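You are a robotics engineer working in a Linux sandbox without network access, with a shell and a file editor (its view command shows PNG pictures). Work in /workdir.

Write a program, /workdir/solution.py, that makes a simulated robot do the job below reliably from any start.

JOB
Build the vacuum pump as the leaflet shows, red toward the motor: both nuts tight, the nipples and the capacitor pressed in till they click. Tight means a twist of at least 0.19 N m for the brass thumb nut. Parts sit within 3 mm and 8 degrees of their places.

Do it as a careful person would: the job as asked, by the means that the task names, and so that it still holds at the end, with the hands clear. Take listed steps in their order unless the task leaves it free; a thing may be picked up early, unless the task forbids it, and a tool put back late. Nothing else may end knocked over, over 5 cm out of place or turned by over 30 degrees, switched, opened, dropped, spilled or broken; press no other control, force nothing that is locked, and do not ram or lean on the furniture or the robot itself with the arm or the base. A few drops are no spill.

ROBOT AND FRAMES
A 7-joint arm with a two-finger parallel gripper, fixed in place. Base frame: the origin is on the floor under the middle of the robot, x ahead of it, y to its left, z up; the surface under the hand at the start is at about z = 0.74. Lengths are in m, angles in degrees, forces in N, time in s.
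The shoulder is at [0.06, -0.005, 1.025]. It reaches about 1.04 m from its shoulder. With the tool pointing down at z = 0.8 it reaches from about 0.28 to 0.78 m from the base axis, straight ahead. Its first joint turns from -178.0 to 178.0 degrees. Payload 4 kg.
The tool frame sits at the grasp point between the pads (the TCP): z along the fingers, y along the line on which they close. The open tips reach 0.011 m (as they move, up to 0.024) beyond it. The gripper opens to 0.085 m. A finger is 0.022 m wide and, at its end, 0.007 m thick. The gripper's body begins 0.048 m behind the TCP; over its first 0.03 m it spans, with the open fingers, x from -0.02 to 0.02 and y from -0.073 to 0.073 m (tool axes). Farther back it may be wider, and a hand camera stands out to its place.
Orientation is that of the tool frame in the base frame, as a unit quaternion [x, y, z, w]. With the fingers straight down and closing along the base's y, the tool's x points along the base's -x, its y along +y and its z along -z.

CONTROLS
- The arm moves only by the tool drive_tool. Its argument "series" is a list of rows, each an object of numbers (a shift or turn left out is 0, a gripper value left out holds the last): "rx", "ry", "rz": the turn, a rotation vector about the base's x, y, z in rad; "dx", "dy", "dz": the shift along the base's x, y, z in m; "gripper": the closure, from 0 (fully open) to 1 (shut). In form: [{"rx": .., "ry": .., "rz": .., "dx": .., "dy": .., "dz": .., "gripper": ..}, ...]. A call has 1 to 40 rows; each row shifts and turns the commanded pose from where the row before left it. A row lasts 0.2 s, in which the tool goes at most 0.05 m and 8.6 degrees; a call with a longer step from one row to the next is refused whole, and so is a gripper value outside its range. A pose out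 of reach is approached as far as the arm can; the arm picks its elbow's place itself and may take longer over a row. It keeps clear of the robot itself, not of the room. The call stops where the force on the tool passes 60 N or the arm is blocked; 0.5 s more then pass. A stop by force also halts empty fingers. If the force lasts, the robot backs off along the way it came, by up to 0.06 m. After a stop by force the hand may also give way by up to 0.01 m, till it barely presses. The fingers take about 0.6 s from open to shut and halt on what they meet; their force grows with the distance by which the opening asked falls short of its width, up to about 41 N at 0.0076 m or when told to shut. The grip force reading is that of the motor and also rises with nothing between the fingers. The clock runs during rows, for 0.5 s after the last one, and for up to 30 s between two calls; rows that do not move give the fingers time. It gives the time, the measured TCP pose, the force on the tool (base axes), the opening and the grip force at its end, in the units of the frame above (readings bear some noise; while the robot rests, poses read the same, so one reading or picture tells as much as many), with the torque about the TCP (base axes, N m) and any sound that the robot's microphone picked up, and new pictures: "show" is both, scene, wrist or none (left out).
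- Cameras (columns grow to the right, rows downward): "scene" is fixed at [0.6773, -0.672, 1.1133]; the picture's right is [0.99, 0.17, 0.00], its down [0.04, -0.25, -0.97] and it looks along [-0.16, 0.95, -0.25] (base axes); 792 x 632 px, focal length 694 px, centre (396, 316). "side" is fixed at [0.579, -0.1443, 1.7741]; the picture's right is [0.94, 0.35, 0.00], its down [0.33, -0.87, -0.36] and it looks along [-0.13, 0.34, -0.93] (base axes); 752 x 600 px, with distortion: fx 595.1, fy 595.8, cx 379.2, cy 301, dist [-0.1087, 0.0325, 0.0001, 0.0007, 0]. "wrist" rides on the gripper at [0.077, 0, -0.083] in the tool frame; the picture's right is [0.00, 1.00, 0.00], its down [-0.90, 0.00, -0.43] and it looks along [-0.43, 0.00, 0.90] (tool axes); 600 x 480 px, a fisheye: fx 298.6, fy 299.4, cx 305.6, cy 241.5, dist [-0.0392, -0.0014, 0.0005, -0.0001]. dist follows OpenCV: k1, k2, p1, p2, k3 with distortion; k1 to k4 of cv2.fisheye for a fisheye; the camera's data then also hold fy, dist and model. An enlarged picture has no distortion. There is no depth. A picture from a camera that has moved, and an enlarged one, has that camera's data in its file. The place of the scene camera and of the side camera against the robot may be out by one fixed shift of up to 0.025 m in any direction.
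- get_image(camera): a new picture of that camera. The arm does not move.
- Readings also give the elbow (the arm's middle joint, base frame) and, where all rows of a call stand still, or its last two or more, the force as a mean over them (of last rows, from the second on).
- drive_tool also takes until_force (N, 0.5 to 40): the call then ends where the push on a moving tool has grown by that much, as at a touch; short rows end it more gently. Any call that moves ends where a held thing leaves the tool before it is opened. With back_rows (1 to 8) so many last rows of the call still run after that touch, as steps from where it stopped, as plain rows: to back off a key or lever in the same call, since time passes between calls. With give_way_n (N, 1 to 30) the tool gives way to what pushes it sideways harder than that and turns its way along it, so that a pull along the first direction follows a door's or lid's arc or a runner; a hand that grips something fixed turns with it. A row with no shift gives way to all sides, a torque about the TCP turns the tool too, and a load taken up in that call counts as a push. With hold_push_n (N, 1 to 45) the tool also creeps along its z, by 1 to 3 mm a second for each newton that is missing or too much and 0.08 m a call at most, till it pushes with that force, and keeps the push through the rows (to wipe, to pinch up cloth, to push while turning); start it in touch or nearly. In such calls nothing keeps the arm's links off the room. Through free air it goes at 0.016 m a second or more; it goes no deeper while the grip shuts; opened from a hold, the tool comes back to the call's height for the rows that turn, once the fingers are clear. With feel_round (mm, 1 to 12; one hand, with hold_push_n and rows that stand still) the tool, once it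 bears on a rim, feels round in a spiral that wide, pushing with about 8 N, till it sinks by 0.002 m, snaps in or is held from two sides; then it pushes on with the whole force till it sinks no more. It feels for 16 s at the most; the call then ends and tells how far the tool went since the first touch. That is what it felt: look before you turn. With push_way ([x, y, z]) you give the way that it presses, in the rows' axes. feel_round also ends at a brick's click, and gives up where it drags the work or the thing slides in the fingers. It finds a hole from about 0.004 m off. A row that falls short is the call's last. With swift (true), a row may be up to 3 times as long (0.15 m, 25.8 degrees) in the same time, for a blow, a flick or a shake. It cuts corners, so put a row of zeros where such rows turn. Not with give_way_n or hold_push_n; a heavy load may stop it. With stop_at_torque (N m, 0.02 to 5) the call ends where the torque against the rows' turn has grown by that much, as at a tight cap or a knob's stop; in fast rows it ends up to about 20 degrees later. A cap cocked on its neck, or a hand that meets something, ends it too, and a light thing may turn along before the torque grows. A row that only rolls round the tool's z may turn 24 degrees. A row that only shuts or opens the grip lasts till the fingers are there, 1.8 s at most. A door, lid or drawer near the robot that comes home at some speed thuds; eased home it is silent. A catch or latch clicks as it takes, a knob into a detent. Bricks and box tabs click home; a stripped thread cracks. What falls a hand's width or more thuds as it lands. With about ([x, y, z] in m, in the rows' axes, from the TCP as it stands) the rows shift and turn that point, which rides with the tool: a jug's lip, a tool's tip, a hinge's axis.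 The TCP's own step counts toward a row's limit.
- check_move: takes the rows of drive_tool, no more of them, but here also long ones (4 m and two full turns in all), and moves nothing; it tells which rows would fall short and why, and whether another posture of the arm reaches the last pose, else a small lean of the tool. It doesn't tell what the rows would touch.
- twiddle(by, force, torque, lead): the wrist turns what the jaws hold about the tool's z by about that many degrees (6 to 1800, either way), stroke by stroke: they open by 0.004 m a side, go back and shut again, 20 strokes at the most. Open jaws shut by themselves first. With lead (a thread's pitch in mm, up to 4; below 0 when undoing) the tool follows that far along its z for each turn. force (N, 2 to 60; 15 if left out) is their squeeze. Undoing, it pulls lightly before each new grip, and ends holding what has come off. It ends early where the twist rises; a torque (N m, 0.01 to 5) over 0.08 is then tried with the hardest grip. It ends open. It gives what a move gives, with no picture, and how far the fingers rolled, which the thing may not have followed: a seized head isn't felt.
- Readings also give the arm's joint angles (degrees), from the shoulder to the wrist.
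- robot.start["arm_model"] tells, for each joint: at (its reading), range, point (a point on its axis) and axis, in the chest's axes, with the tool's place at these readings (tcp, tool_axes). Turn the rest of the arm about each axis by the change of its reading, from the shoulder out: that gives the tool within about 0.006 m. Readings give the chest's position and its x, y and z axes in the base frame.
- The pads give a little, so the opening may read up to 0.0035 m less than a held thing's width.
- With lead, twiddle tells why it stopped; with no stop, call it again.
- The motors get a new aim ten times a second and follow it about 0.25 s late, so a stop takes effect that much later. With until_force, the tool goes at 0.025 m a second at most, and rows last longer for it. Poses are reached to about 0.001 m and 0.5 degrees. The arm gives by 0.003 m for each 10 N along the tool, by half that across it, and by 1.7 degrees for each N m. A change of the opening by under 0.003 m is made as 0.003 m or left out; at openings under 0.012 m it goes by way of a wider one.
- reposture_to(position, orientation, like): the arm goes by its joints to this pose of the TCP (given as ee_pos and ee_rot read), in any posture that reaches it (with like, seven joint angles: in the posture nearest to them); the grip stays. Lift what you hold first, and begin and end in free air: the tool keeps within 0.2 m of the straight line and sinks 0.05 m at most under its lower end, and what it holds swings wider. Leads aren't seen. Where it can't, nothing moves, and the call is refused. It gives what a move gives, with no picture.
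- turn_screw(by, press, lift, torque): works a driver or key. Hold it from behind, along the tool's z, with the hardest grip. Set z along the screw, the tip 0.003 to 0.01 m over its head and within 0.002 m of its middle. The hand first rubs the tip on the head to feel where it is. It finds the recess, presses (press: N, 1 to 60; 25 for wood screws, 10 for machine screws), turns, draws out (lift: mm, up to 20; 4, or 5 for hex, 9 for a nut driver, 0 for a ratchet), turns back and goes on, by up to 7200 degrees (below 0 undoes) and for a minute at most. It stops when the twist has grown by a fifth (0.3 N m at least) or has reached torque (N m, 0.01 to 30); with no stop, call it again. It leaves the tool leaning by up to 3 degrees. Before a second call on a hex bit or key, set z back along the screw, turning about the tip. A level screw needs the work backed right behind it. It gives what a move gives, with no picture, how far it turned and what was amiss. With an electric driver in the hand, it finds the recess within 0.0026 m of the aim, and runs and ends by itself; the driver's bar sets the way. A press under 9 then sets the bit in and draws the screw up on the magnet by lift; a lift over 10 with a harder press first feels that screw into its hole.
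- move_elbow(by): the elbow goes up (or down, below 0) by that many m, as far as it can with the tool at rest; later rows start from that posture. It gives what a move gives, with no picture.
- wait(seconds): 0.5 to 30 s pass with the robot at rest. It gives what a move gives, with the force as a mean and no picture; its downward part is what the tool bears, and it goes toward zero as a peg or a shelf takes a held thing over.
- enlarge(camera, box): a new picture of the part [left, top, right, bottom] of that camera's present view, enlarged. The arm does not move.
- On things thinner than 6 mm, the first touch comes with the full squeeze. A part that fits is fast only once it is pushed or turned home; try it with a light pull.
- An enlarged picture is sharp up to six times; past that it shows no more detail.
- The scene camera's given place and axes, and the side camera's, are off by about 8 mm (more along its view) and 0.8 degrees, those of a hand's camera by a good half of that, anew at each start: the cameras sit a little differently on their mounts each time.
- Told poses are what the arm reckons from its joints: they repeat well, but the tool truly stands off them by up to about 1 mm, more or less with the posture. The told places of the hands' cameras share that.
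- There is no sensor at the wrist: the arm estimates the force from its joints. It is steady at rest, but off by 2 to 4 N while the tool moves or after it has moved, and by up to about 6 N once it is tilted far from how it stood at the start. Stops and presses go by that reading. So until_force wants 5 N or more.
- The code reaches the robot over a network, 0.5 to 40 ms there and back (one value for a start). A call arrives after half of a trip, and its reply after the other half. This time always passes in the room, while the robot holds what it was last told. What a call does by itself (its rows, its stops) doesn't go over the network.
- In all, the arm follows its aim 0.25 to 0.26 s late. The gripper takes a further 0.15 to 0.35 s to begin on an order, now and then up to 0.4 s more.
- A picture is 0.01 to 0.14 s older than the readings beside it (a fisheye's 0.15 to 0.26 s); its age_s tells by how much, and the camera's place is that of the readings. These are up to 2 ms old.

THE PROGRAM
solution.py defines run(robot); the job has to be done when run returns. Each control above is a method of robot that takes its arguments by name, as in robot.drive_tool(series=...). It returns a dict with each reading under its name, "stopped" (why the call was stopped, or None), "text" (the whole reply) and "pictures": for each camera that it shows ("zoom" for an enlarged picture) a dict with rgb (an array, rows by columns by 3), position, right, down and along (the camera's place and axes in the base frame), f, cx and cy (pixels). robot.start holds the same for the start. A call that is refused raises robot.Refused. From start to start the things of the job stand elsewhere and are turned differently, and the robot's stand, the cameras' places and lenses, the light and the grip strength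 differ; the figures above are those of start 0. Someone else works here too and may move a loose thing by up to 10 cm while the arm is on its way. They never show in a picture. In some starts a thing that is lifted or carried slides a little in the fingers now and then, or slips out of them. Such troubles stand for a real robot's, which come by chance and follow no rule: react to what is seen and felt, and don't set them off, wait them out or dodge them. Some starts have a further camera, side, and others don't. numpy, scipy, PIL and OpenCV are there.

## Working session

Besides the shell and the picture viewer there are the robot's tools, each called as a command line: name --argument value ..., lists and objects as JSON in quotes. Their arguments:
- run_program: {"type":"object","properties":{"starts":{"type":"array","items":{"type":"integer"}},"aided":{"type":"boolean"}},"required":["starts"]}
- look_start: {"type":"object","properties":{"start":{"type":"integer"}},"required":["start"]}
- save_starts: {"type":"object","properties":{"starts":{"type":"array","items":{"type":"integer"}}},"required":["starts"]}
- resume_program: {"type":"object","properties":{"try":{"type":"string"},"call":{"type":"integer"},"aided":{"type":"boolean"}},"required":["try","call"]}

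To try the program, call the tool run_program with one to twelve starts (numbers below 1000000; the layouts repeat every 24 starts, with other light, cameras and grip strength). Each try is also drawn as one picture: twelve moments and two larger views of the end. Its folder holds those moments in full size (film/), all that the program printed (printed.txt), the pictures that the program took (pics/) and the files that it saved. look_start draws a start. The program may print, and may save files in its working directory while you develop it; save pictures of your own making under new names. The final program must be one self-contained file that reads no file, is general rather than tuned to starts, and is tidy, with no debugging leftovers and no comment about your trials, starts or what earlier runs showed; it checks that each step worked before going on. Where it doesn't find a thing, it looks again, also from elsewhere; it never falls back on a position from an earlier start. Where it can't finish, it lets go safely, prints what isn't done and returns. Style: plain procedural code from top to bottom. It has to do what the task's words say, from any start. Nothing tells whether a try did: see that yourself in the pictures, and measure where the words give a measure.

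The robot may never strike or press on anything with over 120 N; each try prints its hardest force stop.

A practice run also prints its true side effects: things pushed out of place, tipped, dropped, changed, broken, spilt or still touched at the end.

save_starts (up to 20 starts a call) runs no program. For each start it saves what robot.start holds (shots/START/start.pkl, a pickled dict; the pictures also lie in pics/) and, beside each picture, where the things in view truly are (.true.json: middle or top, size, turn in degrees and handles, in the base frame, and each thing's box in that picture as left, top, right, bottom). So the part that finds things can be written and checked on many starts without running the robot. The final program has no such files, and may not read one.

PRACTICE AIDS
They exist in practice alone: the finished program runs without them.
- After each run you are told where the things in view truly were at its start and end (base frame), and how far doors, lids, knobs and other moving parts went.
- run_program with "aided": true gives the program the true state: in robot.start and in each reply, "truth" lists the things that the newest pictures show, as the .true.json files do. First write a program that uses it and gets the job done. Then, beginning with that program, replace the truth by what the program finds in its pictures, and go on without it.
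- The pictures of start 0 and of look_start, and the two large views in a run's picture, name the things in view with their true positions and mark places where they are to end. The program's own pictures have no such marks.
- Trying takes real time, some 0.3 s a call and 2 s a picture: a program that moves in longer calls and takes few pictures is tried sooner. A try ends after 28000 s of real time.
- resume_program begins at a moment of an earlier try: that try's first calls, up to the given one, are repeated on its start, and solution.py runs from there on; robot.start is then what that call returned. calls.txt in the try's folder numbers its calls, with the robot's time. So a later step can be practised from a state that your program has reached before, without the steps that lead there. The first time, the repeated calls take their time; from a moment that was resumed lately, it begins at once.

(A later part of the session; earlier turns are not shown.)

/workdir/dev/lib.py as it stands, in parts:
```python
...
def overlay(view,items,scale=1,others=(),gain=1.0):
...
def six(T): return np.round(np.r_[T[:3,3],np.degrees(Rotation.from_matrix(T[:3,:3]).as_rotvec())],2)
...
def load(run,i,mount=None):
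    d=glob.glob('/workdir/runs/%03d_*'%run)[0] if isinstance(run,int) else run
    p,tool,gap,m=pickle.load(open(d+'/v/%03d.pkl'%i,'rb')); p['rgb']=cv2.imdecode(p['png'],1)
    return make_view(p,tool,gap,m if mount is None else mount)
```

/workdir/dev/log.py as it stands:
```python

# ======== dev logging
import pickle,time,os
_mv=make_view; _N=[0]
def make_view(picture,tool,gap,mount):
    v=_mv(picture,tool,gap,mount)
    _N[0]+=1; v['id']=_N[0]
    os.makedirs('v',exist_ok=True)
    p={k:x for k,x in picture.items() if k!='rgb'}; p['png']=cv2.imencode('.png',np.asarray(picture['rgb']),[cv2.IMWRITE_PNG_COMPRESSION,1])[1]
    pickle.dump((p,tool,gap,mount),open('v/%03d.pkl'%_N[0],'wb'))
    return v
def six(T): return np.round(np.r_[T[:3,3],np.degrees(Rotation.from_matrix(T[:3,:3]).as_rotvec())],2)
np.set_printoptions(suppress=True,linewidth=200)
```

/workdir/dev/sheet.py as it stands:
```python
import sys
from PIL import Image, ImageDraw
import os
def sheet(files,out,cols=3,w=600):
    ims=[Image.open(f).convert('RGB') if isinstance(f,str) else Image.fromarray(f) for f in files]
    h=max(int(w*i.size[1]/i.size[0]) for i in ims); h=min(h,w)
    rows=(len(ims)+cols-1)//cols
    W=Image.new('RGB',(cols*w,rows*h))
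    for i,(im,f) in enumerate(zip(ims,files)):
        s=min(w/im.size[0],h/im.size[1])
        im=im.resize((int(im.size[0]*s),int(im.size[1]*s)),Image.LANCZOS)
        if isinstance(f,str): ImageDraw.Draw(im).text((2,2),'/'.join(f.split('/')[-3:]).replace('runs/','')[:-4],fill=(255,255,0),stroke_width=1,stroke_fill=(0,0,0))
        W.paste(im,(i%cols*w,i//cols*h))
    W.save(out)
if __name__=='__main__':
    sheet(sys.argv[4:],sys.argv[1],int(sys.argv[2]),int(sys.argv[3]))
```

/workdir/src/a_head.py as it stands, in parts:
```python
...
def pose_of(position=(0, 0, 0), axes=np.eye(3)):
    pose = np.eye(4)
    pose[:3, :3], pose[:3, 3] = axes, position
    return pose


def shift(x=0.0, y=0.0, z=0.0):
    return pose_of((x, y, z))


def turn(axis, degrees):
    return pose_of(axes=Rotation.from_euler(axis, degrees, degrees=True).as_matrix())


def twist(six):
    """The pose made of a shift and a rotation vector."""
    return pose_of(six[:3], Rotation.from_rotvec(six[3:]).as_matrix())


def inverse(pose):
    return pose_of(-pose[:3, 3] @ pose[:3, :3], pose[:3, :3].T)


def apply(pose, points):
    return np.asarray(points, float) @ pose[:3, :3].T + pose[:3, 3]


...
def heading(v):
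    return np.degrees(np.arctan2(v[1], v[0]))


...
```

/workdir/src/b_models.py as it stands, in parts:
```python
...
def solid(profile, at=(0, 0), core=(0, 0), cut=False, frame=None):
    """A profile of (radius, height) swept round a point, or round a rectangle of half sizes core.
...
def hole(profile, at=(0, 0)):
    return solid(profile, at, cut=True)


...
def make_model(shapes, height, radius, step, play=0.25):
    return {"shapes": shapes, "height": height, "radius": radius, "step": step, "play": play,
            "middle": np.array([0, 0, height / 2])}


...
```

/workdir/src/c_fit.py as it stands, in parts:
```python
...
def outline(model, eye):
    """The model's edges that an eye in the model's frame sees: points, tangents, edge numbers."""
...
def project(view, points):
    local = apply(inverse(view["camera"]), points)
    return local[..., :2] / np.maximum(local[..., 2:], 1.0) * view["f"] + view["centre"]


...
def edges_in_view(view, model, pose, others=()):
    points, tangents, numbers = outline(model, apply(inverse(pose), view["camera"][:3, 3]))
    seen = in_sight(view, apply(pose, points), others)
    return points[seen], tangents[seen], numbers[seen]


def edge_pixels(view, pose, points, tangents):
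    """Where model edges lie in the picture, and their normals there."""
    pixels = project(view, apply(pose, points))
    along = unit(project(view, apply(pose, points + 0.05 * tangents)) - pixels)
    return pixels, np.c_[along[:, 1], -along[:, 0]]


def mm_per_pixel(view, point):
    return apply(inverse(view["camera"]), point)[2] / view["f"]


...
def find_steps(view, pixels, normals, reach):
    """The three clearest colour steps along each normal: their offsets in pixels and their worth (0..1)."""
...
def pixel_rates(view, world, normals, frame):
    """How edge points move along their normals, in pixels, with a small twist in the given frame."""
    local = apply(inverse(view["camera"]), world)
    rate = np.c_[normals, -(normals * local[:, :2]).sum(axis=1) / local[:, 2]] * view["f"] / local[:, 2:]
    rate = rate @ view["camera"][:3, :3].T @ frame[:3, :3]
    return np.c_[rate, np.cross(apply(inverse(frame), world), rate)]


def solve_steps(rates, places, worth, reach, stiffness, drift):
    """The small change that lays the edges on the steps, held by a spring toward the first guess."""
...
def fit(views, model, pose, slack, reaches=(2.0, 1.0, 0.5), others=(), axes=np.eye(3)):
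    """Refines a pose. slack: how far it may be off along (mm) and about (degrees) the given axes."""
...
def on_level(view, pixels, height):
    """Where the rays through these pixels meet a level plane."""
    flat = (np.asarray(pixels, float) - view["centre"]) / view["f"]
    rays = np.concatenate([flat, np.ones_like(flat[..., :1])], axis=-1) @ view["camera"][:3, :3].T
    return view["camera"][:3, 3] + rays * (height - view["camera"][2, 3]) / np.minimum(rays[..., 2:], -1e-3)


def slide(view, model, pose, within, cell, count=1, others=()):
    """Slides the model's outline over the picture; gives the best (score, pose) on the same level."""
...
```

View /tmp/a.png

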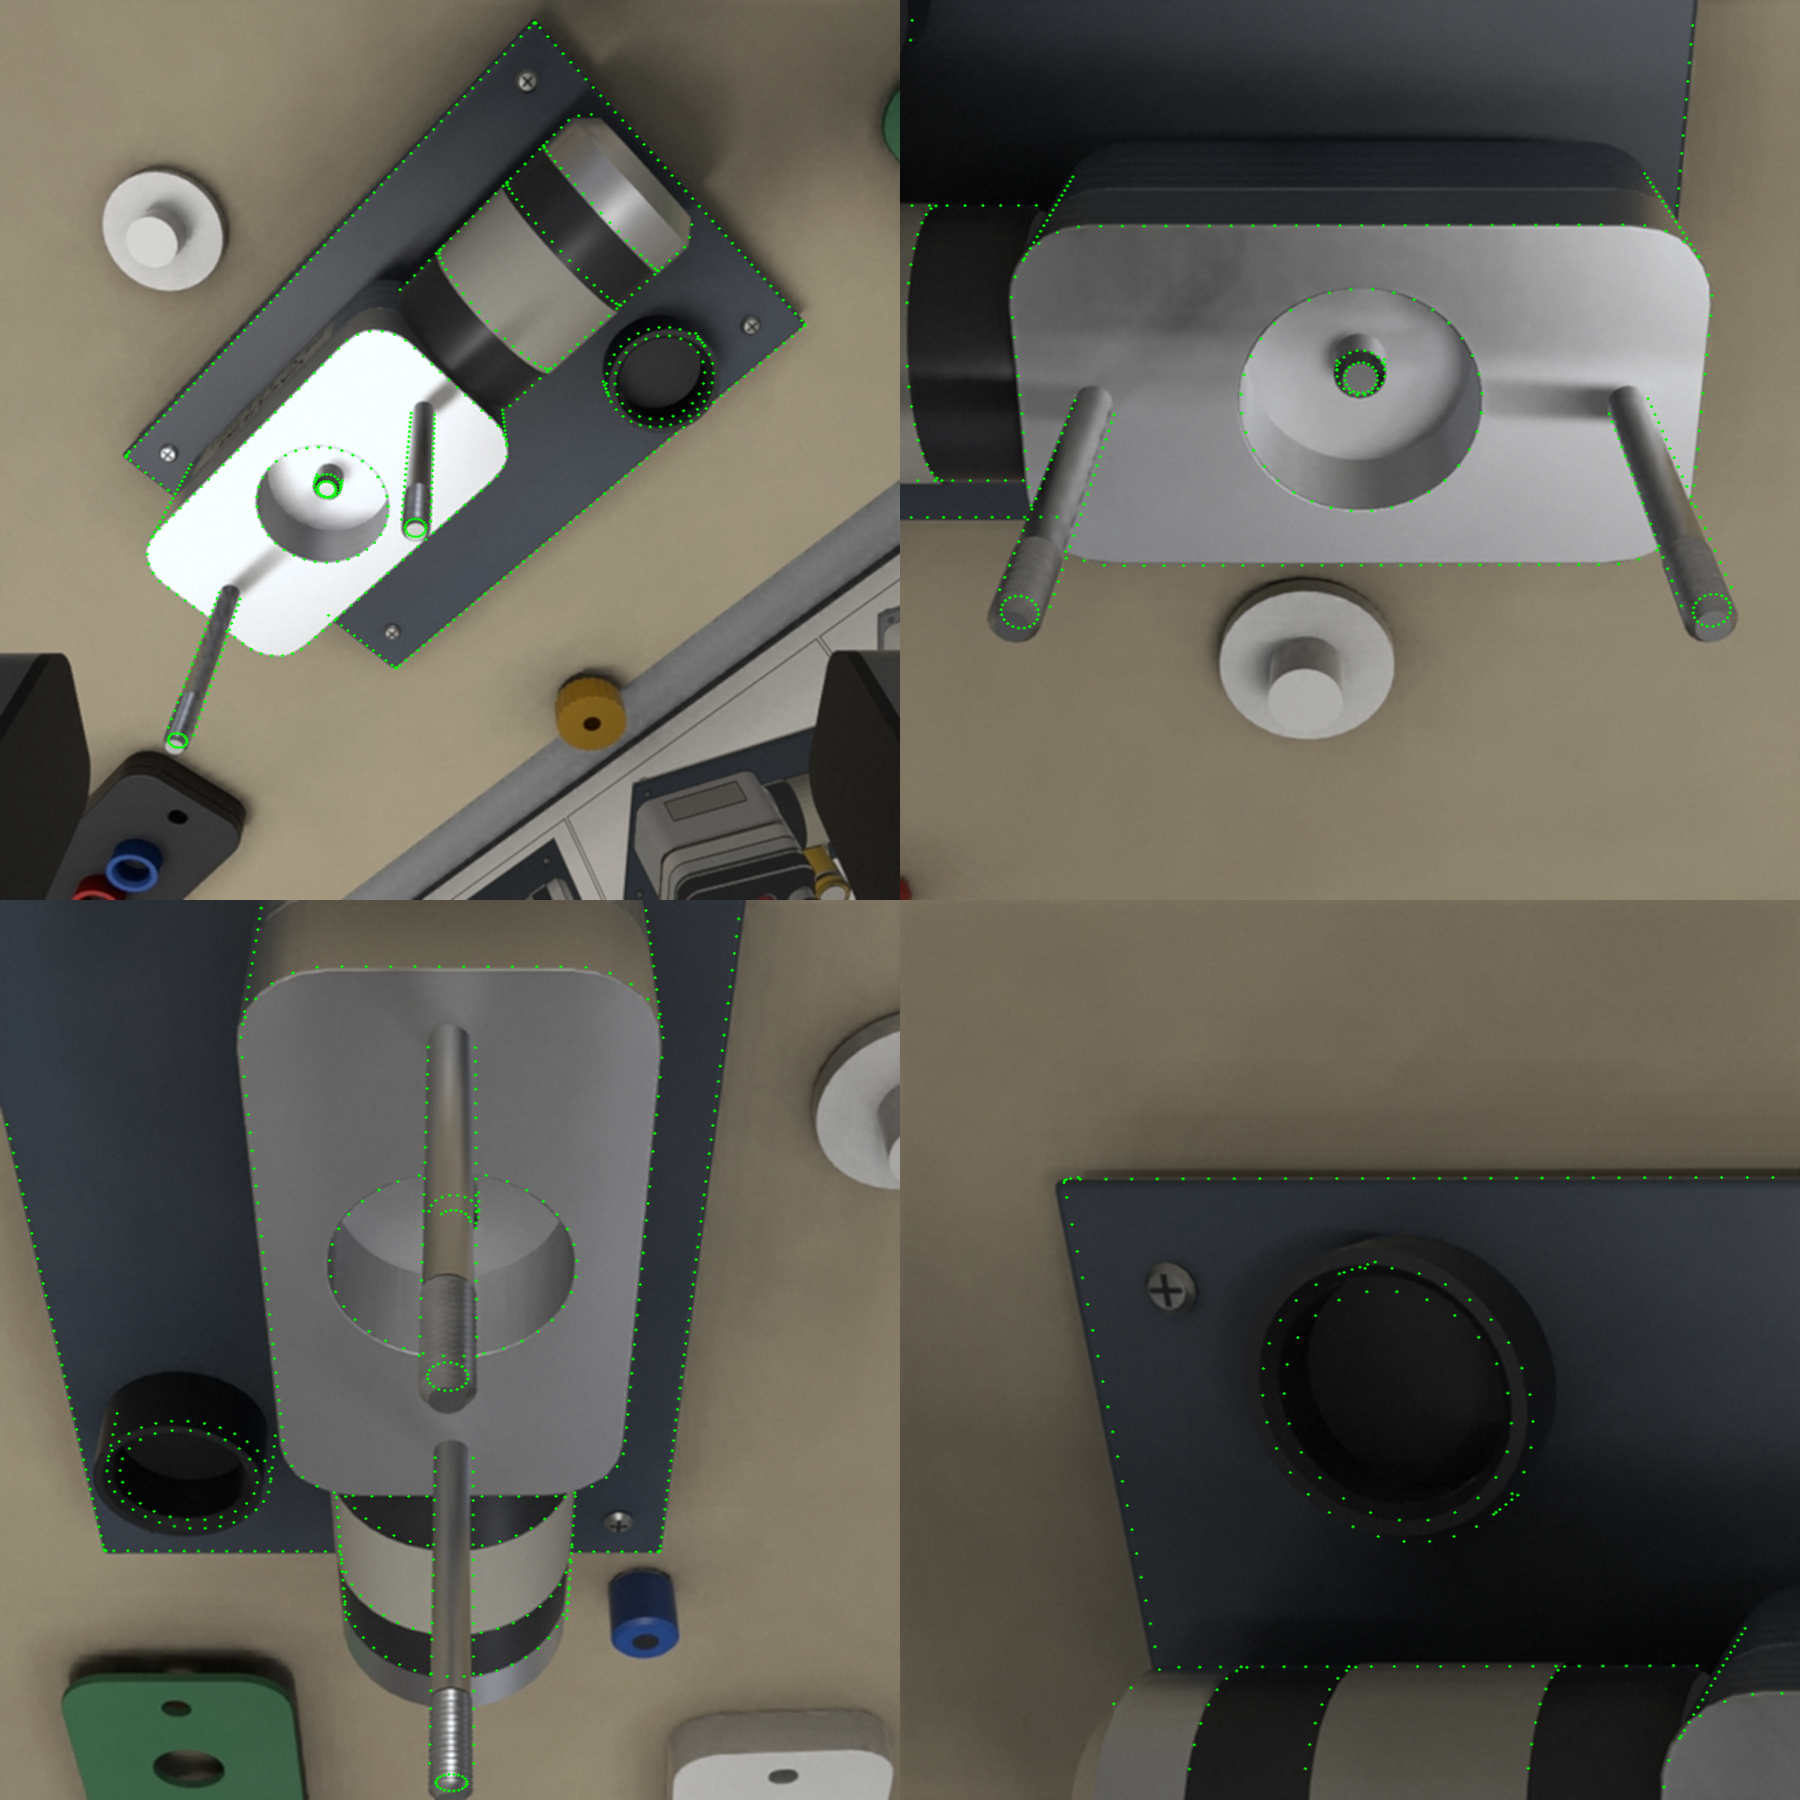

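```bash
cd /workdir && cat >> dev/lib.py <<'E'
def outline_all(model,eye):
    global inside
    keep=inside; inside=lambda s,p,m=0: np.zeros(p.shape[:-1],bool)
    try: return outline(model,eye)
    finally: inside=keep
def shape_fit(build,par,groups,reaches=(2,1.5,1,.7,.5,.5),vs=(.4,.1),slack=(3,3,3,.2,.2,3),mount=None,ps=3):
    """groups: list of [views,pose]"""
    keys=list(par); nv=sum(len(g[0]) for g in groups); K=len(keys); G=len(groups)
    N=K+6+6*G+6*nv; D=np.zeros((nv,6))
    st=np.r_[[1/ps**2]*K,[1/25]*3+[3000]*3 if mount is not None else [1e12]*6,np.tile(1/np.r_[slack[:3],np.radians(slack[3:])]**2,G),np.tile(30/np.r_[[vs[0]]*3,[np.radians(vs[1])]*3]**2,nv)]
    for reach in reaches:
        M=build(**par); Ms=[build(**{**par,k:par[k]+1e-5}) for k in keys]; found=[]; j=0
        for gi,(V,P0) in enumerate(groups):
          fr=pose_of(apply(P0,M['middle']))
          for v in V:
            P=fr@twist(D[j])@inverse(fr)@P0
            eye=apply(inverse(P),v['camera'][:3,3]); pa,ta,na=outline_all(M,eye); pv,_,_=edges_in_view(v,M,P)
            S={tuple(x) for x in pv}; m=np.array([tuple(x) in S for x in pa])
            px,nr=edge_pixels(v,P,pa[m],ta[m]); span=max(3,reach/mm_per_pixel(v,fr[:3,3]))
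            J=np.zeros((m.sum(),N))
            for k,Mk in enumerate(Ms):
                pk=outline_all(Mk,eye)[0]
                if len(pk)==len(pa): J[:,k]=((project(v,apply(P,pk[m]))-px)*nr).sum(1)/1e-5
            R=pixel_rates(v,apply(P,pa[m]),nr,fr)
            J[:,K:K+6]=-pixel_rates(v,apply(P,pa[m]),nr,v['tool'])
            J[:,K+6+6*gi:K+12+6*gi]=R; J[:,K+6+6*G+6*j:K+12+6*G+6*j]=R
            found.append((J,*find_steps(v,px,nr,span),np.full(m.sum(),span))); j+=1
        c=solve_steps(*map(np.concatenate,zip(*found)),st,np.r_[np.zeros(K+6+6*G),D.ravel()])
        for k,key in enumerate(keys): par[key]+=c[k]
        D+=c[K+6+6*G:].reshape(-1,6)
        for gi,g in enumerate(groups):
            fr=pose_of(apply(g[1],M['middle'])); g[1]=fr@twist(c[K+6+6*gi:K+12+6*gi])@inverse(fr)@g[1]
        if mount is not None:
            mount=twist(c[K:K+6])@mount
            for g in groups:
                for v in g[0]: v['camera']=v['tool']@mount@inverse(v['tool'])@v['told']
    print({k:round(float(x),2) for k,x in par.items()},[six(g[1]) for g in groups],'viewdev',np.round(D[:,:3].std(0),2))
    return build(**par),mount,D
E
cat > /tmp/t1.py <<'E'
exec(open('/workdir/dev/lib.py').read())
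P,mount=pickle.load(open('/tmp/m4.pkl','rb'))
V=[load(6,i,mount) for i in range(2,21)]
def build(px,py,pa,pb,pz,ba,bb,br,D,bore,floor,S,sr,tr,tz,cz,tip,sx,sy,so,si,sz,mz,mr,m1,m2,m3,pr,pz1,pt,pz2,seam):
  return make_model([
    solid([(0.5, pz-4, 0), (0.5, pz)], (px, py), (pa, pb)),
    solid([(br, pz, 0), (br,seam),(br, D)], core=(ba-br, bb-br)),
    hole([(bore, floor), (bore, D)]),
    solid([(sr, D, 0),(sr,tz,0),(tr,tz,0), (tr, cz, 0), (tip, 118)], (-S, 0)),
    solid([(sr, D, 0),(sr,tz,0),(tr,tz,0), (tr, cz, 0), (tip, 118)], (S, 0)),
    solid([(so, pz), (so, sz)], (sx,sy)),
    hole([(si, 11, 0), (si, sz)], (sx,sy)),
    solid([(mr, 50, 0), (mr, m1), (mr, m2), (mr, m3), (mr, 115, 0), (18, 120, 0)], frame=shift(z=mz) @ turn("y", -90)),
    solid([(pr, floor, 0), (pr, pz1), (pt, pz2)]),
 ], 118, 110, 2)
par=dict(px=-35,py=16,pa=88.5,pb=58.5,pz=8.1,ba=50.1,bb=27.1,br=12.03,D=56.1,bore=17.8,floor=40.1,S=39,sr=2.5,tr=3,tz=103.2,cz=116.5,tip=1.9,sx=-84.2,sy=52,so=15.5,si=13.3,sz=22.3,mz=32,mr=22,m1=66.2,m2=91,m3=104.5,pr=3.8,pz1=45,pt=2.5,pz2=46.5,seam=40.3)
g=[[V,shift(529.2,277.9,750.2)@turn('z',-45.1)]]
M,mount,D=shape_fit(build,par,g,reaches=(2,1.5,1,1,1,1,.7,.7),mount=mount,slack=(5,5,5,.003,.003,3))
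print(six(mount)); print(np.round(np.c_[D[:,:3],np.degrees(D[:,3:])],2))
P=g[0][1]; pickle.dump((P,mount),open('/tmp/m4b.pkl','wb'))
sheet([overlay(V[i-2],[(M,P)],1.5) for i in (13,19)],'/tmp/a.png',2,900)
E
python3 /tmp/t1.py
```

```text
{'px': -34.96, 'py': 14.97, 'pa': 88.0, 'pb': 58.14, 'pz': 10.16, 'ba': 49.85, 'bb': 26.9, 'br': 12.0, 'D': 55.87, 'bore': 17.77, 'floor': 37.92, 'S': 38.93, 'sr': 2.71, 'tr': 2.98, 'tz': 103.2, 'cz': 116.5, 'tip': 2.0, 'sx': -83.24, 'sy': 51.04, 'so': 15.01, 'si': 13.17, 'sz': 24.29, 'mz': 32.87, 'mr': 22.06, 'm1': 65.74, 'm2': 89.97, 'm3': 103.56, 'pr': 3.86, 'pz1': 45.31, 'pt': 2.58, 'pz2': 46.96, 'seam': 37.35} [array([529.55, 278.14, 749.78,   0.02,   0.01, -45.11])] viewdev [0.09 0.12 0.08]
[ 0.12 -0.42  4.25 -0.06  0.08  0.21]
[[-0.14 -0.06 -0.03  0.    0.01  0.01]
 [-0.01 -0.03  0.01  0.01 -0.   -0.  ]
 [ 0.08 -0.31  0.02 -0.    0.   -0.01]
 [-0.06 -0.05 -0.    0.01 -0.   -0.  ]
 [-0.06  0.06  0.05  0.    0.    0.  ]
 [-0.13 -0.08  0.1   0.01  0.    0.  ]
 [-0.04  0.04  0.02  0.01  0.    0.  ]
 [ 0.15  0.11  0.06  0.01 -0.   -0.  ]
 [-0.05  0.08 -0.22  0.   -0.01 -0.01]
 [-0.12 -0.1  -0.1   0.01  0.   -0.  ]
 [-0.09 -0.03 -0.   -0.    0.01  0.01]
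 [-0.04  0.03 -0.08  0.01 -0.01 -0.  ]
 [ 0.03  0.05 -0.01  0.   -0.01 -0.01]
 [ 0.08 -0.07 -0.08 -0.    0.    0.  ]
 [ 0.07 -0.06 -0.04 -0.01  0.    0.01]
 [ 0.06 -0.05  0.04  0.   -0.   -0.01]
 [ 0.03  0.04  0.   -0.   -0.    0.  ]
 [ 0.11  0.2   0.16  0.01  0.    0.  ]
 [ 0.13  0.24  0.13  0.01  0.01 -0.01]]
```

```bash
cd /workdir && grep -E "^[a-z]|^[0-9]+ " runs/006_start4/printed.txt | awk '{printf "%s ", $1}'; echo; cat > /tmp/t2.py <<'E'
exec(open('/workdir/dev/lib.py').read())
P,mount=pickle.load(open('/tmp/m4b.pkl','rb'))
ims=[]
def do(name,ids,P0,build,par,slack=(3,3,.03,.02,.02,3),reaches=(1.5,1,.7,.5,.4,.4)):
    V=[load(6,i,mount) for i in ids]; M=build(**par)
    q=slide(V[0],M,P0,3,.4)[0][1]
    q=fit(V,M,q,slack,(2,1.5,1,1))
    g=[[V,q]]; print(name); M,_,_=shape_fit(build,par,g,reaches=reaches,slack=slack,vs=(.15,.03),ps=1)
    ims.append(overlay(V[0],[(M,g[0][1])],gain=1.3))
def pl(t,hr,S,a,b,r): return [solid([(r,0),(r,t)],core=(a-r,b-r))]+[hole([(hr,0,0),(hr,t)],(x,0)) for x in(-S,S)]
pp=dict(hr=3.4,S=39,a=50.01,b=27.01,r=11.9)
do('piston',[21,22,23],shift(467,230,750),lambda R,t,r,h:make_model([solid([(R,0),(R,t),(r,t,0),(r,h)])],18,17,1),dict(R=17,t=6,r=7,h=18))
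do('dia',[24,25,26],shift(221,546,750)@turn('z',132),lambda wr,wz,kr,kz,kt,h,**k:make_model(pl(**k)+[solid([(wr,2,0),(wr,wz),(kr,wz,0),(kr,kz),(kt,h)])],14,55,1.5),dict(t=2,wr=11,wz=3.5,kr=6,kz=13,kt=5.3,h=14,**pp))
do('chamber',[27,28],shift(296,395,750)@turn('z',-41),lambda c,**k:make_model(pl(**k)+[hole([(c,0),(c,k['t'])])],12,55,1.5),dict(t=12,c=18,**pp))
do('vplate',[29,30],shift(167,461,750)@turn('z',140),lambda c,X,fz,fr,**k:make_model(pl(**k)+[hole([(fr,0,0),(fr,fz),(c,fz,0),(c,k['t'])],(x,0)) for x in(-X,X)],10,55,1.5),dict(t=10,c=8,X=13,fz=4,fr=3,**pp))
do('valve',[31,32],shift(359,252,750),lambda R,z,r,d,h:make_model([solid([(R,1,0),(R,z),(r,h),(d,h)])],15,10,.7),dict(R=7.5,z=14,r=6.5,d=3,h=15))
do('gasket',[33,34,35],shift(420,479,758)@turn('z',-45),lambda c,X,**k:make_model(pl(**k)+[hole([(c,0,0),(c,k['t'])],(x,0)) for x in(-X,X)],2,55,1.5),dict(t=2,c=8.5,X=12.5,**pp))
do('head',[36,37,38],shift(715,183,750)@turn('z',138),lambda X,o,i,i2,h,z2,**k:make_model(pl(**k)+[solid([(o,k['t']),(o,h)],(x,0)) for x in(-X,X)]+[hole([(i2,10,0),(i2,z2),(i,h)],(x,0)) for x in(-X,X)],21,55,1.5),dict(t=14,X=12.5,o=9,i=7.3,i2=6.3,h=21,z2=19.8,**pp))
do('collar',[41,42,43],shift(668,-8,750),lambda R,h,i,i2,z2:make_model([solid([(R,0),(R,h)]),hole([(i2,0),(i2,z2),(i,h)])],9,10,.7),dict(R=8.5,h=9,i=4.2,i2=3.5,z2=8))
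do('nut',[44,45,46],shift(641,362,750),lambda R,h,i,z0:make_model([solid([(R,z0),(R,h)]),hole([(i,0,0),(i,h)])],14,14,.7),dict(R=12.2,h=14,i=3.2,z0=2))
do('cap',[55,56,57],shift(627,77,762.5)@turn('z',62+float(sys.argv[1]))@turn('y',90)@shift(z=-22.5),lambda R,b,bz,z1,z2,tz,t,d,h:make_model([solid([(b,0),(R,bz),(R,z1),(R,z2),(R,tz),(t,h),(d,h)])],45,25,1),dict(R=12.5,b=11,bz=1.5,z1=35,z2=38,tz=44,t=11.5,d=9.5,h=45),slack=(3,3,1,1,1,5))
sheet(ims+[load(6,i)['rgb'].astype(np.uint8) for i in (50,56)],'/tmp/a.png',4,480)
for i in (50,53,56): v=load(6,i,mount); print(heading(v['camera'][:3,0]),mm_per_pixel(v,on_level(v,(300,300),758)))
E
python3 /tmp/t2.py -20
```

```text
2 3 4 5 6 7 8 9 unreach 10 11 13 15 17 19 piston 21 22 23 diaphragm 24 25 26 chamber 27 unreach 28 valve 29 unreach 30 red 31 unreach 32 pump 33 34 35 pump 36 37 38 steel 39 unreach 40 steel 41 42 43 brass 44 45 46 brass 47 unreach 48 red 49 50 51 blue 52 53 54 motor 55 56 57 
piston
{'R': 16.97, 't': 6.1, 'r': 7.0, 'h': 17.63} [array([467.32, 230.  , 750.04,   0.01,  -0.  ,   0.01])] viewdev [0.04 0.06 0.01]
dia
{'t': 2.91, 'wr': 12.06, 'wz': 4.61, 'kr': 5.98, 'kz': 13.85, 'kt': 5.99, 'h': 13.85, 'hr': 3.52, 'S': 38.9, 'a': 49.79, 'b': 26.89, 'r': 12.18} [array([220.88, 546.12, 750.09,   0.04,   0.  , 131.57])] viewdev [0.02 0.06 0.01]
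chamber
{'t': 11.54, 'c': 18.07, 'hr': 3.53, 'S': 38.92, 'a': 49.83, 'b': 26.83, 'r': 12.02} [array([295.69, 394.74, 749.96,   0.04,   0.04, -41.46])] viewdev [0.   0.   0.01]
vplate
{'t': 9.31, 'c': 8.2, 'X': 12.5, 'fz': 3.45, 'fr': 3.05, 'hr': 3.53, 'S': 38.99, 'a': 49.96, 'b': 26.88, 'r': 12.18} [array([167.07, 461.1 , 749.87,   0.02,   0.01, 139.61])] viewdev [0.04 0.1  0.01]
valve
{'R': 7.44, 'z': 13.92, 'r': 6.61, 'd': 2.89, 'h': 15.5} [array([358.39, 252.63, 750.  ,  -0.  ,  -0.  ,  -0.01])] viewdev [0.06 0.05 0.01]
gasket
{'t': 2.22, 'c': 8.75, 'X': 12.49, 'hr': 3.44, 'S': 38.94, 'a': 49.9, 'b': 26.99, 'r': 12.22} [array([420.13, 479.6 , 757.98,   0.01,   0.04, -45.11])] viewdev [0.09 0.03 0.02]
head
{'t': 12.24, 'X': 12.47, 'o': 9.52, 'i': 7.46, 'i2': 6.26, 'h': 21.09, 'z2': 19.26, 'hr': 4.02, 'S': 38.91, 'a': 49.83, 'b': 26.85, 'r': 12.18} [array([714.83, 183.22, 749.93,   0.02,  -0.  , 138.17])] viewdev [0.11 0.08 0.  ]
collar
{'R': 8.53, 'h': 8.81, 'i': 4.1, 'i2': 4.11, 'z2': 8.85} [array([668.06,  -7.79, 749.89,   0.01,   0.  ,  -0.15])] viewdev [0.09 0.04 0.01]
nut
{'R': 12.32, 'h': 13.86, 'i': 3.23, 'z0': 4.14} [array([640.74, 362.16, 749.99,  -0.  ,   0.  ,   0.01])] viewdev [0.   0.03 0.01]
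cap
{'R': 12.52, 'b': 11.43, 'bz': 0.96, 'z1': 34.56, 'z2': 38.17, 'tz': 43.57, 't': 11.27, 'd': 11.27, 'h': 44.91} [array([614.  ,  59.14, 761.88, -41.97,  82.67,  42.19])] viewdev [0.11 0.02 0.02]
-83.46677846378242 0.11202120818478557
-94.02179087111321 0.11206743598199266
-82.24153991423589 0.1143063961463715
```

View /tmp/a.png

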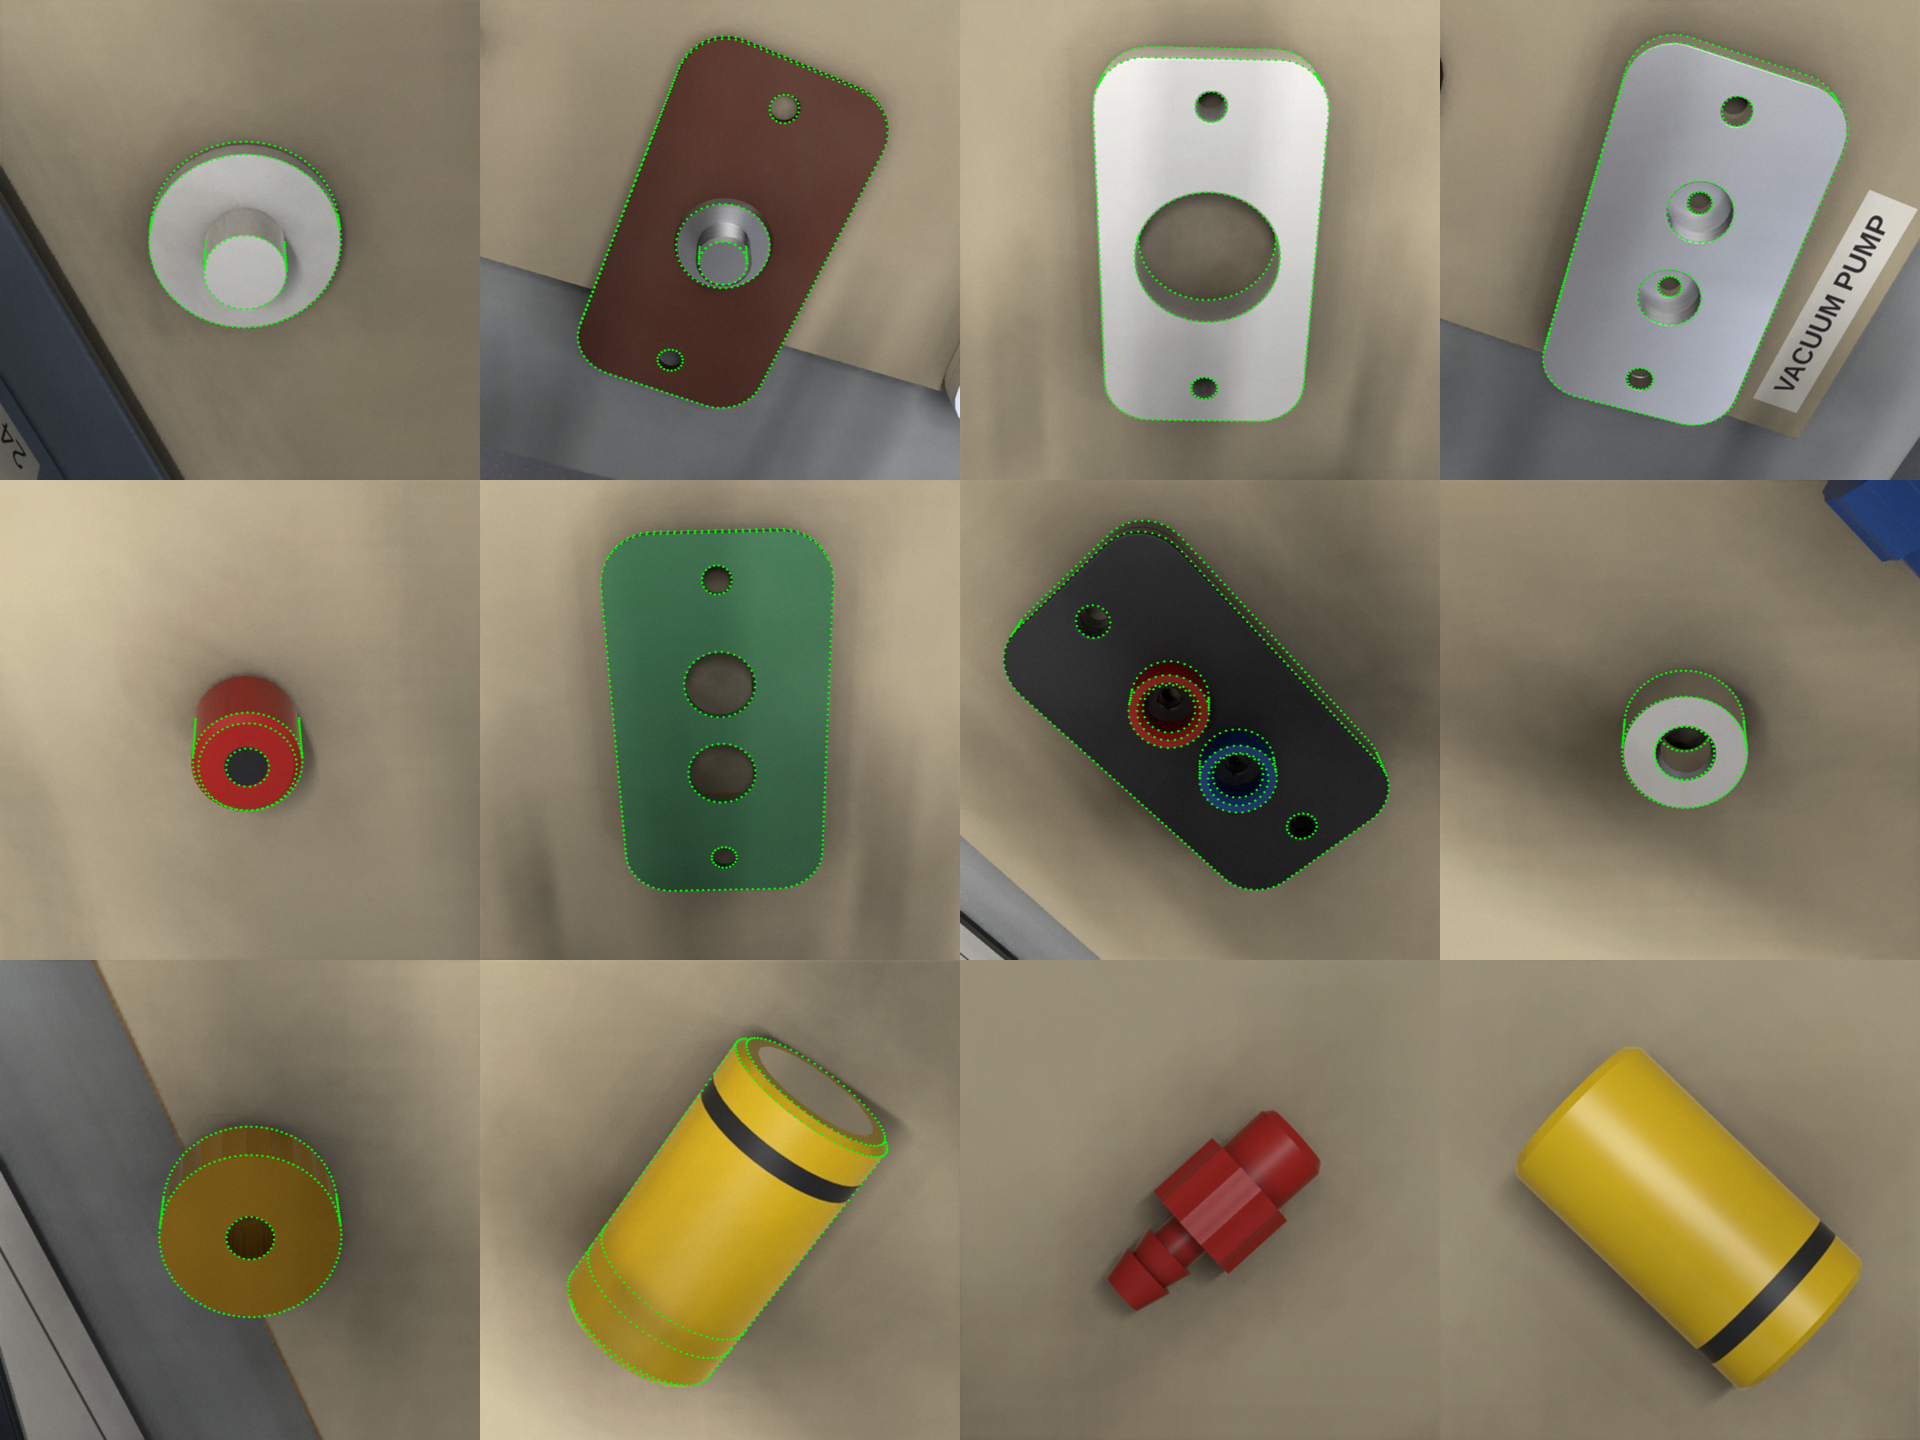

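```bash
cd /workdir && cat > /tmp/t3.py <<'E'
exec(open('/workdir/dev/lib.py').read())
P,mount=pickle.load(open('/tmp/m4b.pkl','rb'))
ims=[]
def do(name,ids,c,build,par,slack=(3,3,1,1,1,5),reaches=(1,.7,.5,.4,.4,.3)):
    V=[load(6,i,mount) for i in ids]; M=build(**par); t=time.time()
    R=[slide(V[1],M,shift(*c)@turn('z',y)@turn('y',90)@shift(z=-M['height']/2),3,.6)[0] for y in range(0,360,10)]
    print(time.time()-t,np.round([r[0] for r in R],2))
    q=max(R,key=lambda r:r[0])[1]
    q=fit(V,M,q,slack,(2,1.5,1,1))
    g=[[V,q]]; print(name); M,_,_=shape_fit(build,par,g,reaches=reaches,slack=slack,vs=(.15,.03),ps=1)
    print(apply(g[0][1],M['middle']),g[0][1][:3,2])
    for v in V: ims.append(overlay(v,[(M,g[0][1])],gain=1.3)[60:540,60:540])
do('cap',[55,56,57],(627,77,762.5),lambda R,b,bz,z1,z2,tz,t,d,h:make_model([solid([(b,0),(R,bz),(R,z1),(R,z2),(R,tz),(t,h),(d,h)])],45,25,1),dict(R=12.5,b=11,bz=1.5,z1=35,z2=38,tz=44,t=11.5,d=9.2,h=45))
nb=lambda b,bz,r,z1,R,z2,n,z3,a,z4,c,h,t:make_model([solid([(b,0),(r,bz),(r,z1,0),(R,z1),(R,z2),(n,z2,0),(n,z3,0),(a,z3),(c,z4,0),(a,z4),(t,h)])],33,17,.6)
for ids,c in (([49,50,51],(752,81,757.5)),([52,53,54],(636,-41,757.5))):
  do('nip',ids,c,nb,dict(b=4.8,bz=1.2,r=6,z1=9,R=7.7,z2=20,n=3.5,z3=23,a=4.5,z4=27.5,c=3.3,h=33,t=3))
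sheet(ims,'/tmp/a.png',3,480)
E
python3 /tmp/t3.py
cat src/*.py dev/log.py - > solution.py <<'E'
def run(robot):
    sc=robot.start['pictures']['scene']
    for t in robot.start['truth']:
        v=np.array(t['centre'])-sc['position']; u=sc['f']*(v@sc['right'])/(v@sc['along'])+sc['cx']; w=sc['f']*(v@sc['down'])/(v@sc['along'])+sc['cy']
        u=np.clip(u,66,726); w=np.clip(w,53,579)
        robot.enlarge(camera='scene',box=[int(u-66),int(w-52),int(u+66),int(w+52)])
E
```

```text
0.10275936126708984 [0.14 0.16 0.17 0.2  0.25 0.48 0.42 0.21 0.18 0.14 0.15 0.16 0.12 0.17 0.23 0.22 0.16 0.15 0.14 0.15 0.21 0.25 0.34 0.58 0.52 0.28 0.22 0.18 0.18 0.15 0.13
 0.15 0.21 0.19 0.15 0.14]
cap
{'R': 12.53, 'b': 11.28, 'bz': 1.35, 'z1': 36.0, 'z2': 38.88, 'tz': 43.95, 't': 11.39, 'd': 9.42, 'h': 44.95} [array([640.43,  95.44, 761.92,  94.87,  48.32, -94.88])] viewdev [0.11 0.02 0.02]
[627.19307012  77.25092292 761.91989513] [-0.5885253  -0.80847878 -0.00016544]
0.10388350486755371 [0.17 0.19 0.26 0.26 0.29 0.33 0.31 0.25 0.25 0.21 0.21 0.27 0.31 0.43 0.63 0.39 0.28 0.26 0.19 0.21 0.23 0.26 0.31 0.35 0.29 0.24 0.23 0.19 0.18 0.23 0.25
 0.31 0.38 0.33 0.24 0.21]
nip
{'b': 4.91, 'bz': 1.27, 'r': 5.9, 'z1': 8.96, 'R': 7.8, 'z2': 20.0, 'n': 3.22, 'z3': 23.92, 'a': 4.31, 'z4': 27.91, 'c': 3.18, 'h': 32.96, 't': 3.07} [array([ 764.52,   69.76,  757.92, -102.92,   38.86,  103.45])] viewdev [0.01 0.08 0.03]
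[752.13213016  80.66276214 758.002845  ] [-0.75055975  0.66078362  0.00500603]
0.09473538398742676 [0.2  0.29 0.29 0.34 0.32 0.3  0.24 0.22 0.2  0.21 0.25 0.3  0.36 0.36 0.32 0.23 0.2  0.2  0.19 0.26 0.28 0.3  0.34 0.27 0.24 0.23 0.2  0.22 0.3  0.36 0.58
 0.44 0.34 0.27 0.21 0.22]
nip
{'b': 4.8, 'bz': 1.28, 'r': 5.86, 'z1': 8.9, 'R': 7.77, 'z2': 20.01, 'n': 3.25, 'z3': 23.89, 'a': 4.38, 'z4': 27.9, 'c': 3.34, 'h': 33.26, 't': 3.09} [array([626.73, -27.33, 758.17,  44.46,  82.55, -43.9 ])] viewdev [0.03 0.01 0.  ]
[635.81248774 -41.10160986 757.97372959] [ 0.55049812 -0.83474916 -0.01206872]
```

run_program --starts '[7,8]' --aided true

```text
start 7: the program ran to its end; ended at 1 s after 16 calls; force stops 0; side effects: none; picture: runs/007_start7/film.png
truly, at the start (base frame, m): piston middle [0.278, 0.351, 0.759], turned 30.0 degrees; diaphragm middle [0.195, 0.596, 0.761], turned 0.0 degrees; chamber plate middle [0.248, 0.215, 0.754], turned -40.0 degrees; valve plate middle [0.096, 0.424, 0.755], turned 52.0 degrees; red valve middle [0.344, 0.256, 0.757], turned -63.0 degrees; blue valve middle [0.245, 0.317, 0.757], turned 137.0 degrees; pump gasket middle [0.349, 0.479, 0.759], turned -45.0 degrees; pump head middle [0.755, 0.148, 0.76], turned 76.0 degrees; steel collar middle [0.303, 0.147, 0.744], turned -69.0 degrees; steel collar middle [0.619, 0.132, 0.754], turned 47.0 degrees; brass thumb nut middle [0.443, 0.155, 0.757], turned 121.0 degrees; brass thumb nut middle [0.537, 0.098, 0.757], turned 120.0 degrees; red hose nipple middle [0.681, 0.06, 0.758], turned 61.0 degrees; blue hose nipple middle [0.547, 0.025, 0.758], turned 114.0 degrees; motor capacitor middle [0.619, 0.011, 0.762], turned 28.0 degrees; pump body middle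 [0.445, 0.313, 0.809], turned -45.0 degrees
truly, at the end (base frame, m): piston middle [0.278, 0.351, 0.759], turned 30.0 degrees; diaphragm middle [0.195, 0.596, 0.761], turned 0.0 degrees; chamber plate middle [0.248, 0.215, 0.754], turned -40.0 degrees; valve plate middle [0.096, 0.424, 0.755], turned 52.0 degrees; red valve middle [0.344, 0.256, 0.757], turned -63.0 degrees; blue valve middle [0.245, 0.317, 0.757], turned 137.0 degrees; pump gasket middle [0.349, 0.479, 0.759], turned -45.0 degrees; pump head middle [0.755, 0.148, 0.76], turned 76.0 degrees; steel collar middle [0.303, 0.147, 0.744], turned -69.0 degrees; steel collar middle [0.619, 0.132, 0.754], turned 47.0 degrees; brass thumb nut middle [0.443, 0.155, 0.757], turned 121.0 degrees; brass thumb nut middle [0.537, 0.098, 0.757], turned 120.0 degrees; red hose nipple middle [0.681, 0.06, 0.758], turned 61.0 degrees; blue hose nipple middle [0.547, 0.025, 0.758], turned 114.0 degrees; motor capacitor middle [0.619, 0.011, 0.762], turned 28.0 degrees; pump body middle [0.445, 0.313, 0.809], turned -45.0 degrees

start 8: the program ran to its end; ended at 1 s after 16 calls; force stops 0; side effects: none; picture: runs/007_start8/film.png
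truly, at the start (base frame, m): piston middle [0.557, 0.321, 0.759], turned 115.0 degrees; diaphragm middle [0.724, 0.438, 0.756], turned -12.0 degrees; chamber plate middle [0.47, 0.545, 0.756], turned -19.0 degrees; valve plate middle [0.395, 0.417, 0.755], turned 87.0 degrees; red valve middle [0.455, 0.3, 0.757], turned 138.0 degrees; blue valve middle [0.462, 0.126, 0.757], turned -75.0 degrees; pump gasket middle [0.636, 0.342, 0.759], turned -90.0 degrees; pump head middle [0.653, -0.057, 0.76], turned 88.0 degrees; steel collar middle [0.726, 0.155, 0.748], turned -89.0 degrees; steel collar middle [0.483, -0.111, 0.754], turned 14.0 degrees; brass thumb nut middle [0.424, -0.029, 0.757], turned 85.0 degrees; brass thumb nut middle [0.538, -0.154, 0.757], turned 5.0 degrees; red hose nipple middle [0.683, -0.155, 0.758], turned -164.0 degrees; blue hose nipple middle [0.416, -0.148, 0.758], turned 45.0 degrees; motor capacitor middle [0.476, -0.18, 0.762], turned 18.0 degrees; pump body middle [0.586, 0.157, 0.809], turned -90.0 degrees
truly, at the end (base frame, m): piston middle [0.557, 0.321, 0.759], turned 115.0 degrees; diaphragm middle [0.724, 0.438, 0.756], turned -12.0 degrees; chamber plate middle [0.47, 0.545, 0.756], turned -19.0 degrees; valve plate middle [0.395, 0.417, 0.755], turned 87.0 degrees; red valve middle [0.455, 0.3, 0.757], turned 138.0 degrees; blue valve middle [0.462, 0.126, 0.757], turned -75.0 degrees; pump gasket middle [0.636, 0.342, 0.759], turned -90.0 degrees; pump head middle [0.653, -0.057, 0.76], turned 88.0 degrees; steel collar middle [0.726, 0.155, 0.748], turned -89.0 degrees; steel collar middle [0.483, -0.111, 0.754], turned 14.0 degrees; brass thumb nut middle [0.424, -0.029, 0.757], turned 85.0 degrees; brass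 thumb nut middle [0.538, -0.154, 0.757], turned 5.0 degrees; red hose nipple middle [0.683, -0.155, 0.758], turned -164.0 degrees; blue hose nipple middle [0.416, -0.148, 0.758], turned 45.0 degrees; motor capacitor middle [0.476, -0.18, 0.762], turned 18.0 degrees; pump body middle [0.586, 0.157, 0.809], turned -90.0 degrees
```

```bash
cd /workdir && ls runs; F=(runs/*_start7/pics/*zoom.png); G=(runs/*_start8/pics/*zoom.png); python3 dev/sheet.py /tmp/b.png 3 660 ${F[2]} ${F[8]} ${F[9]} ${F[11]} ${F[0]} ${G[1]} ${G[6]} ${G[8]} ${G[3]}
```

```text
002_start0
003_start4
004_start4
005_start4
006_start4
007_start7
007_start8
```

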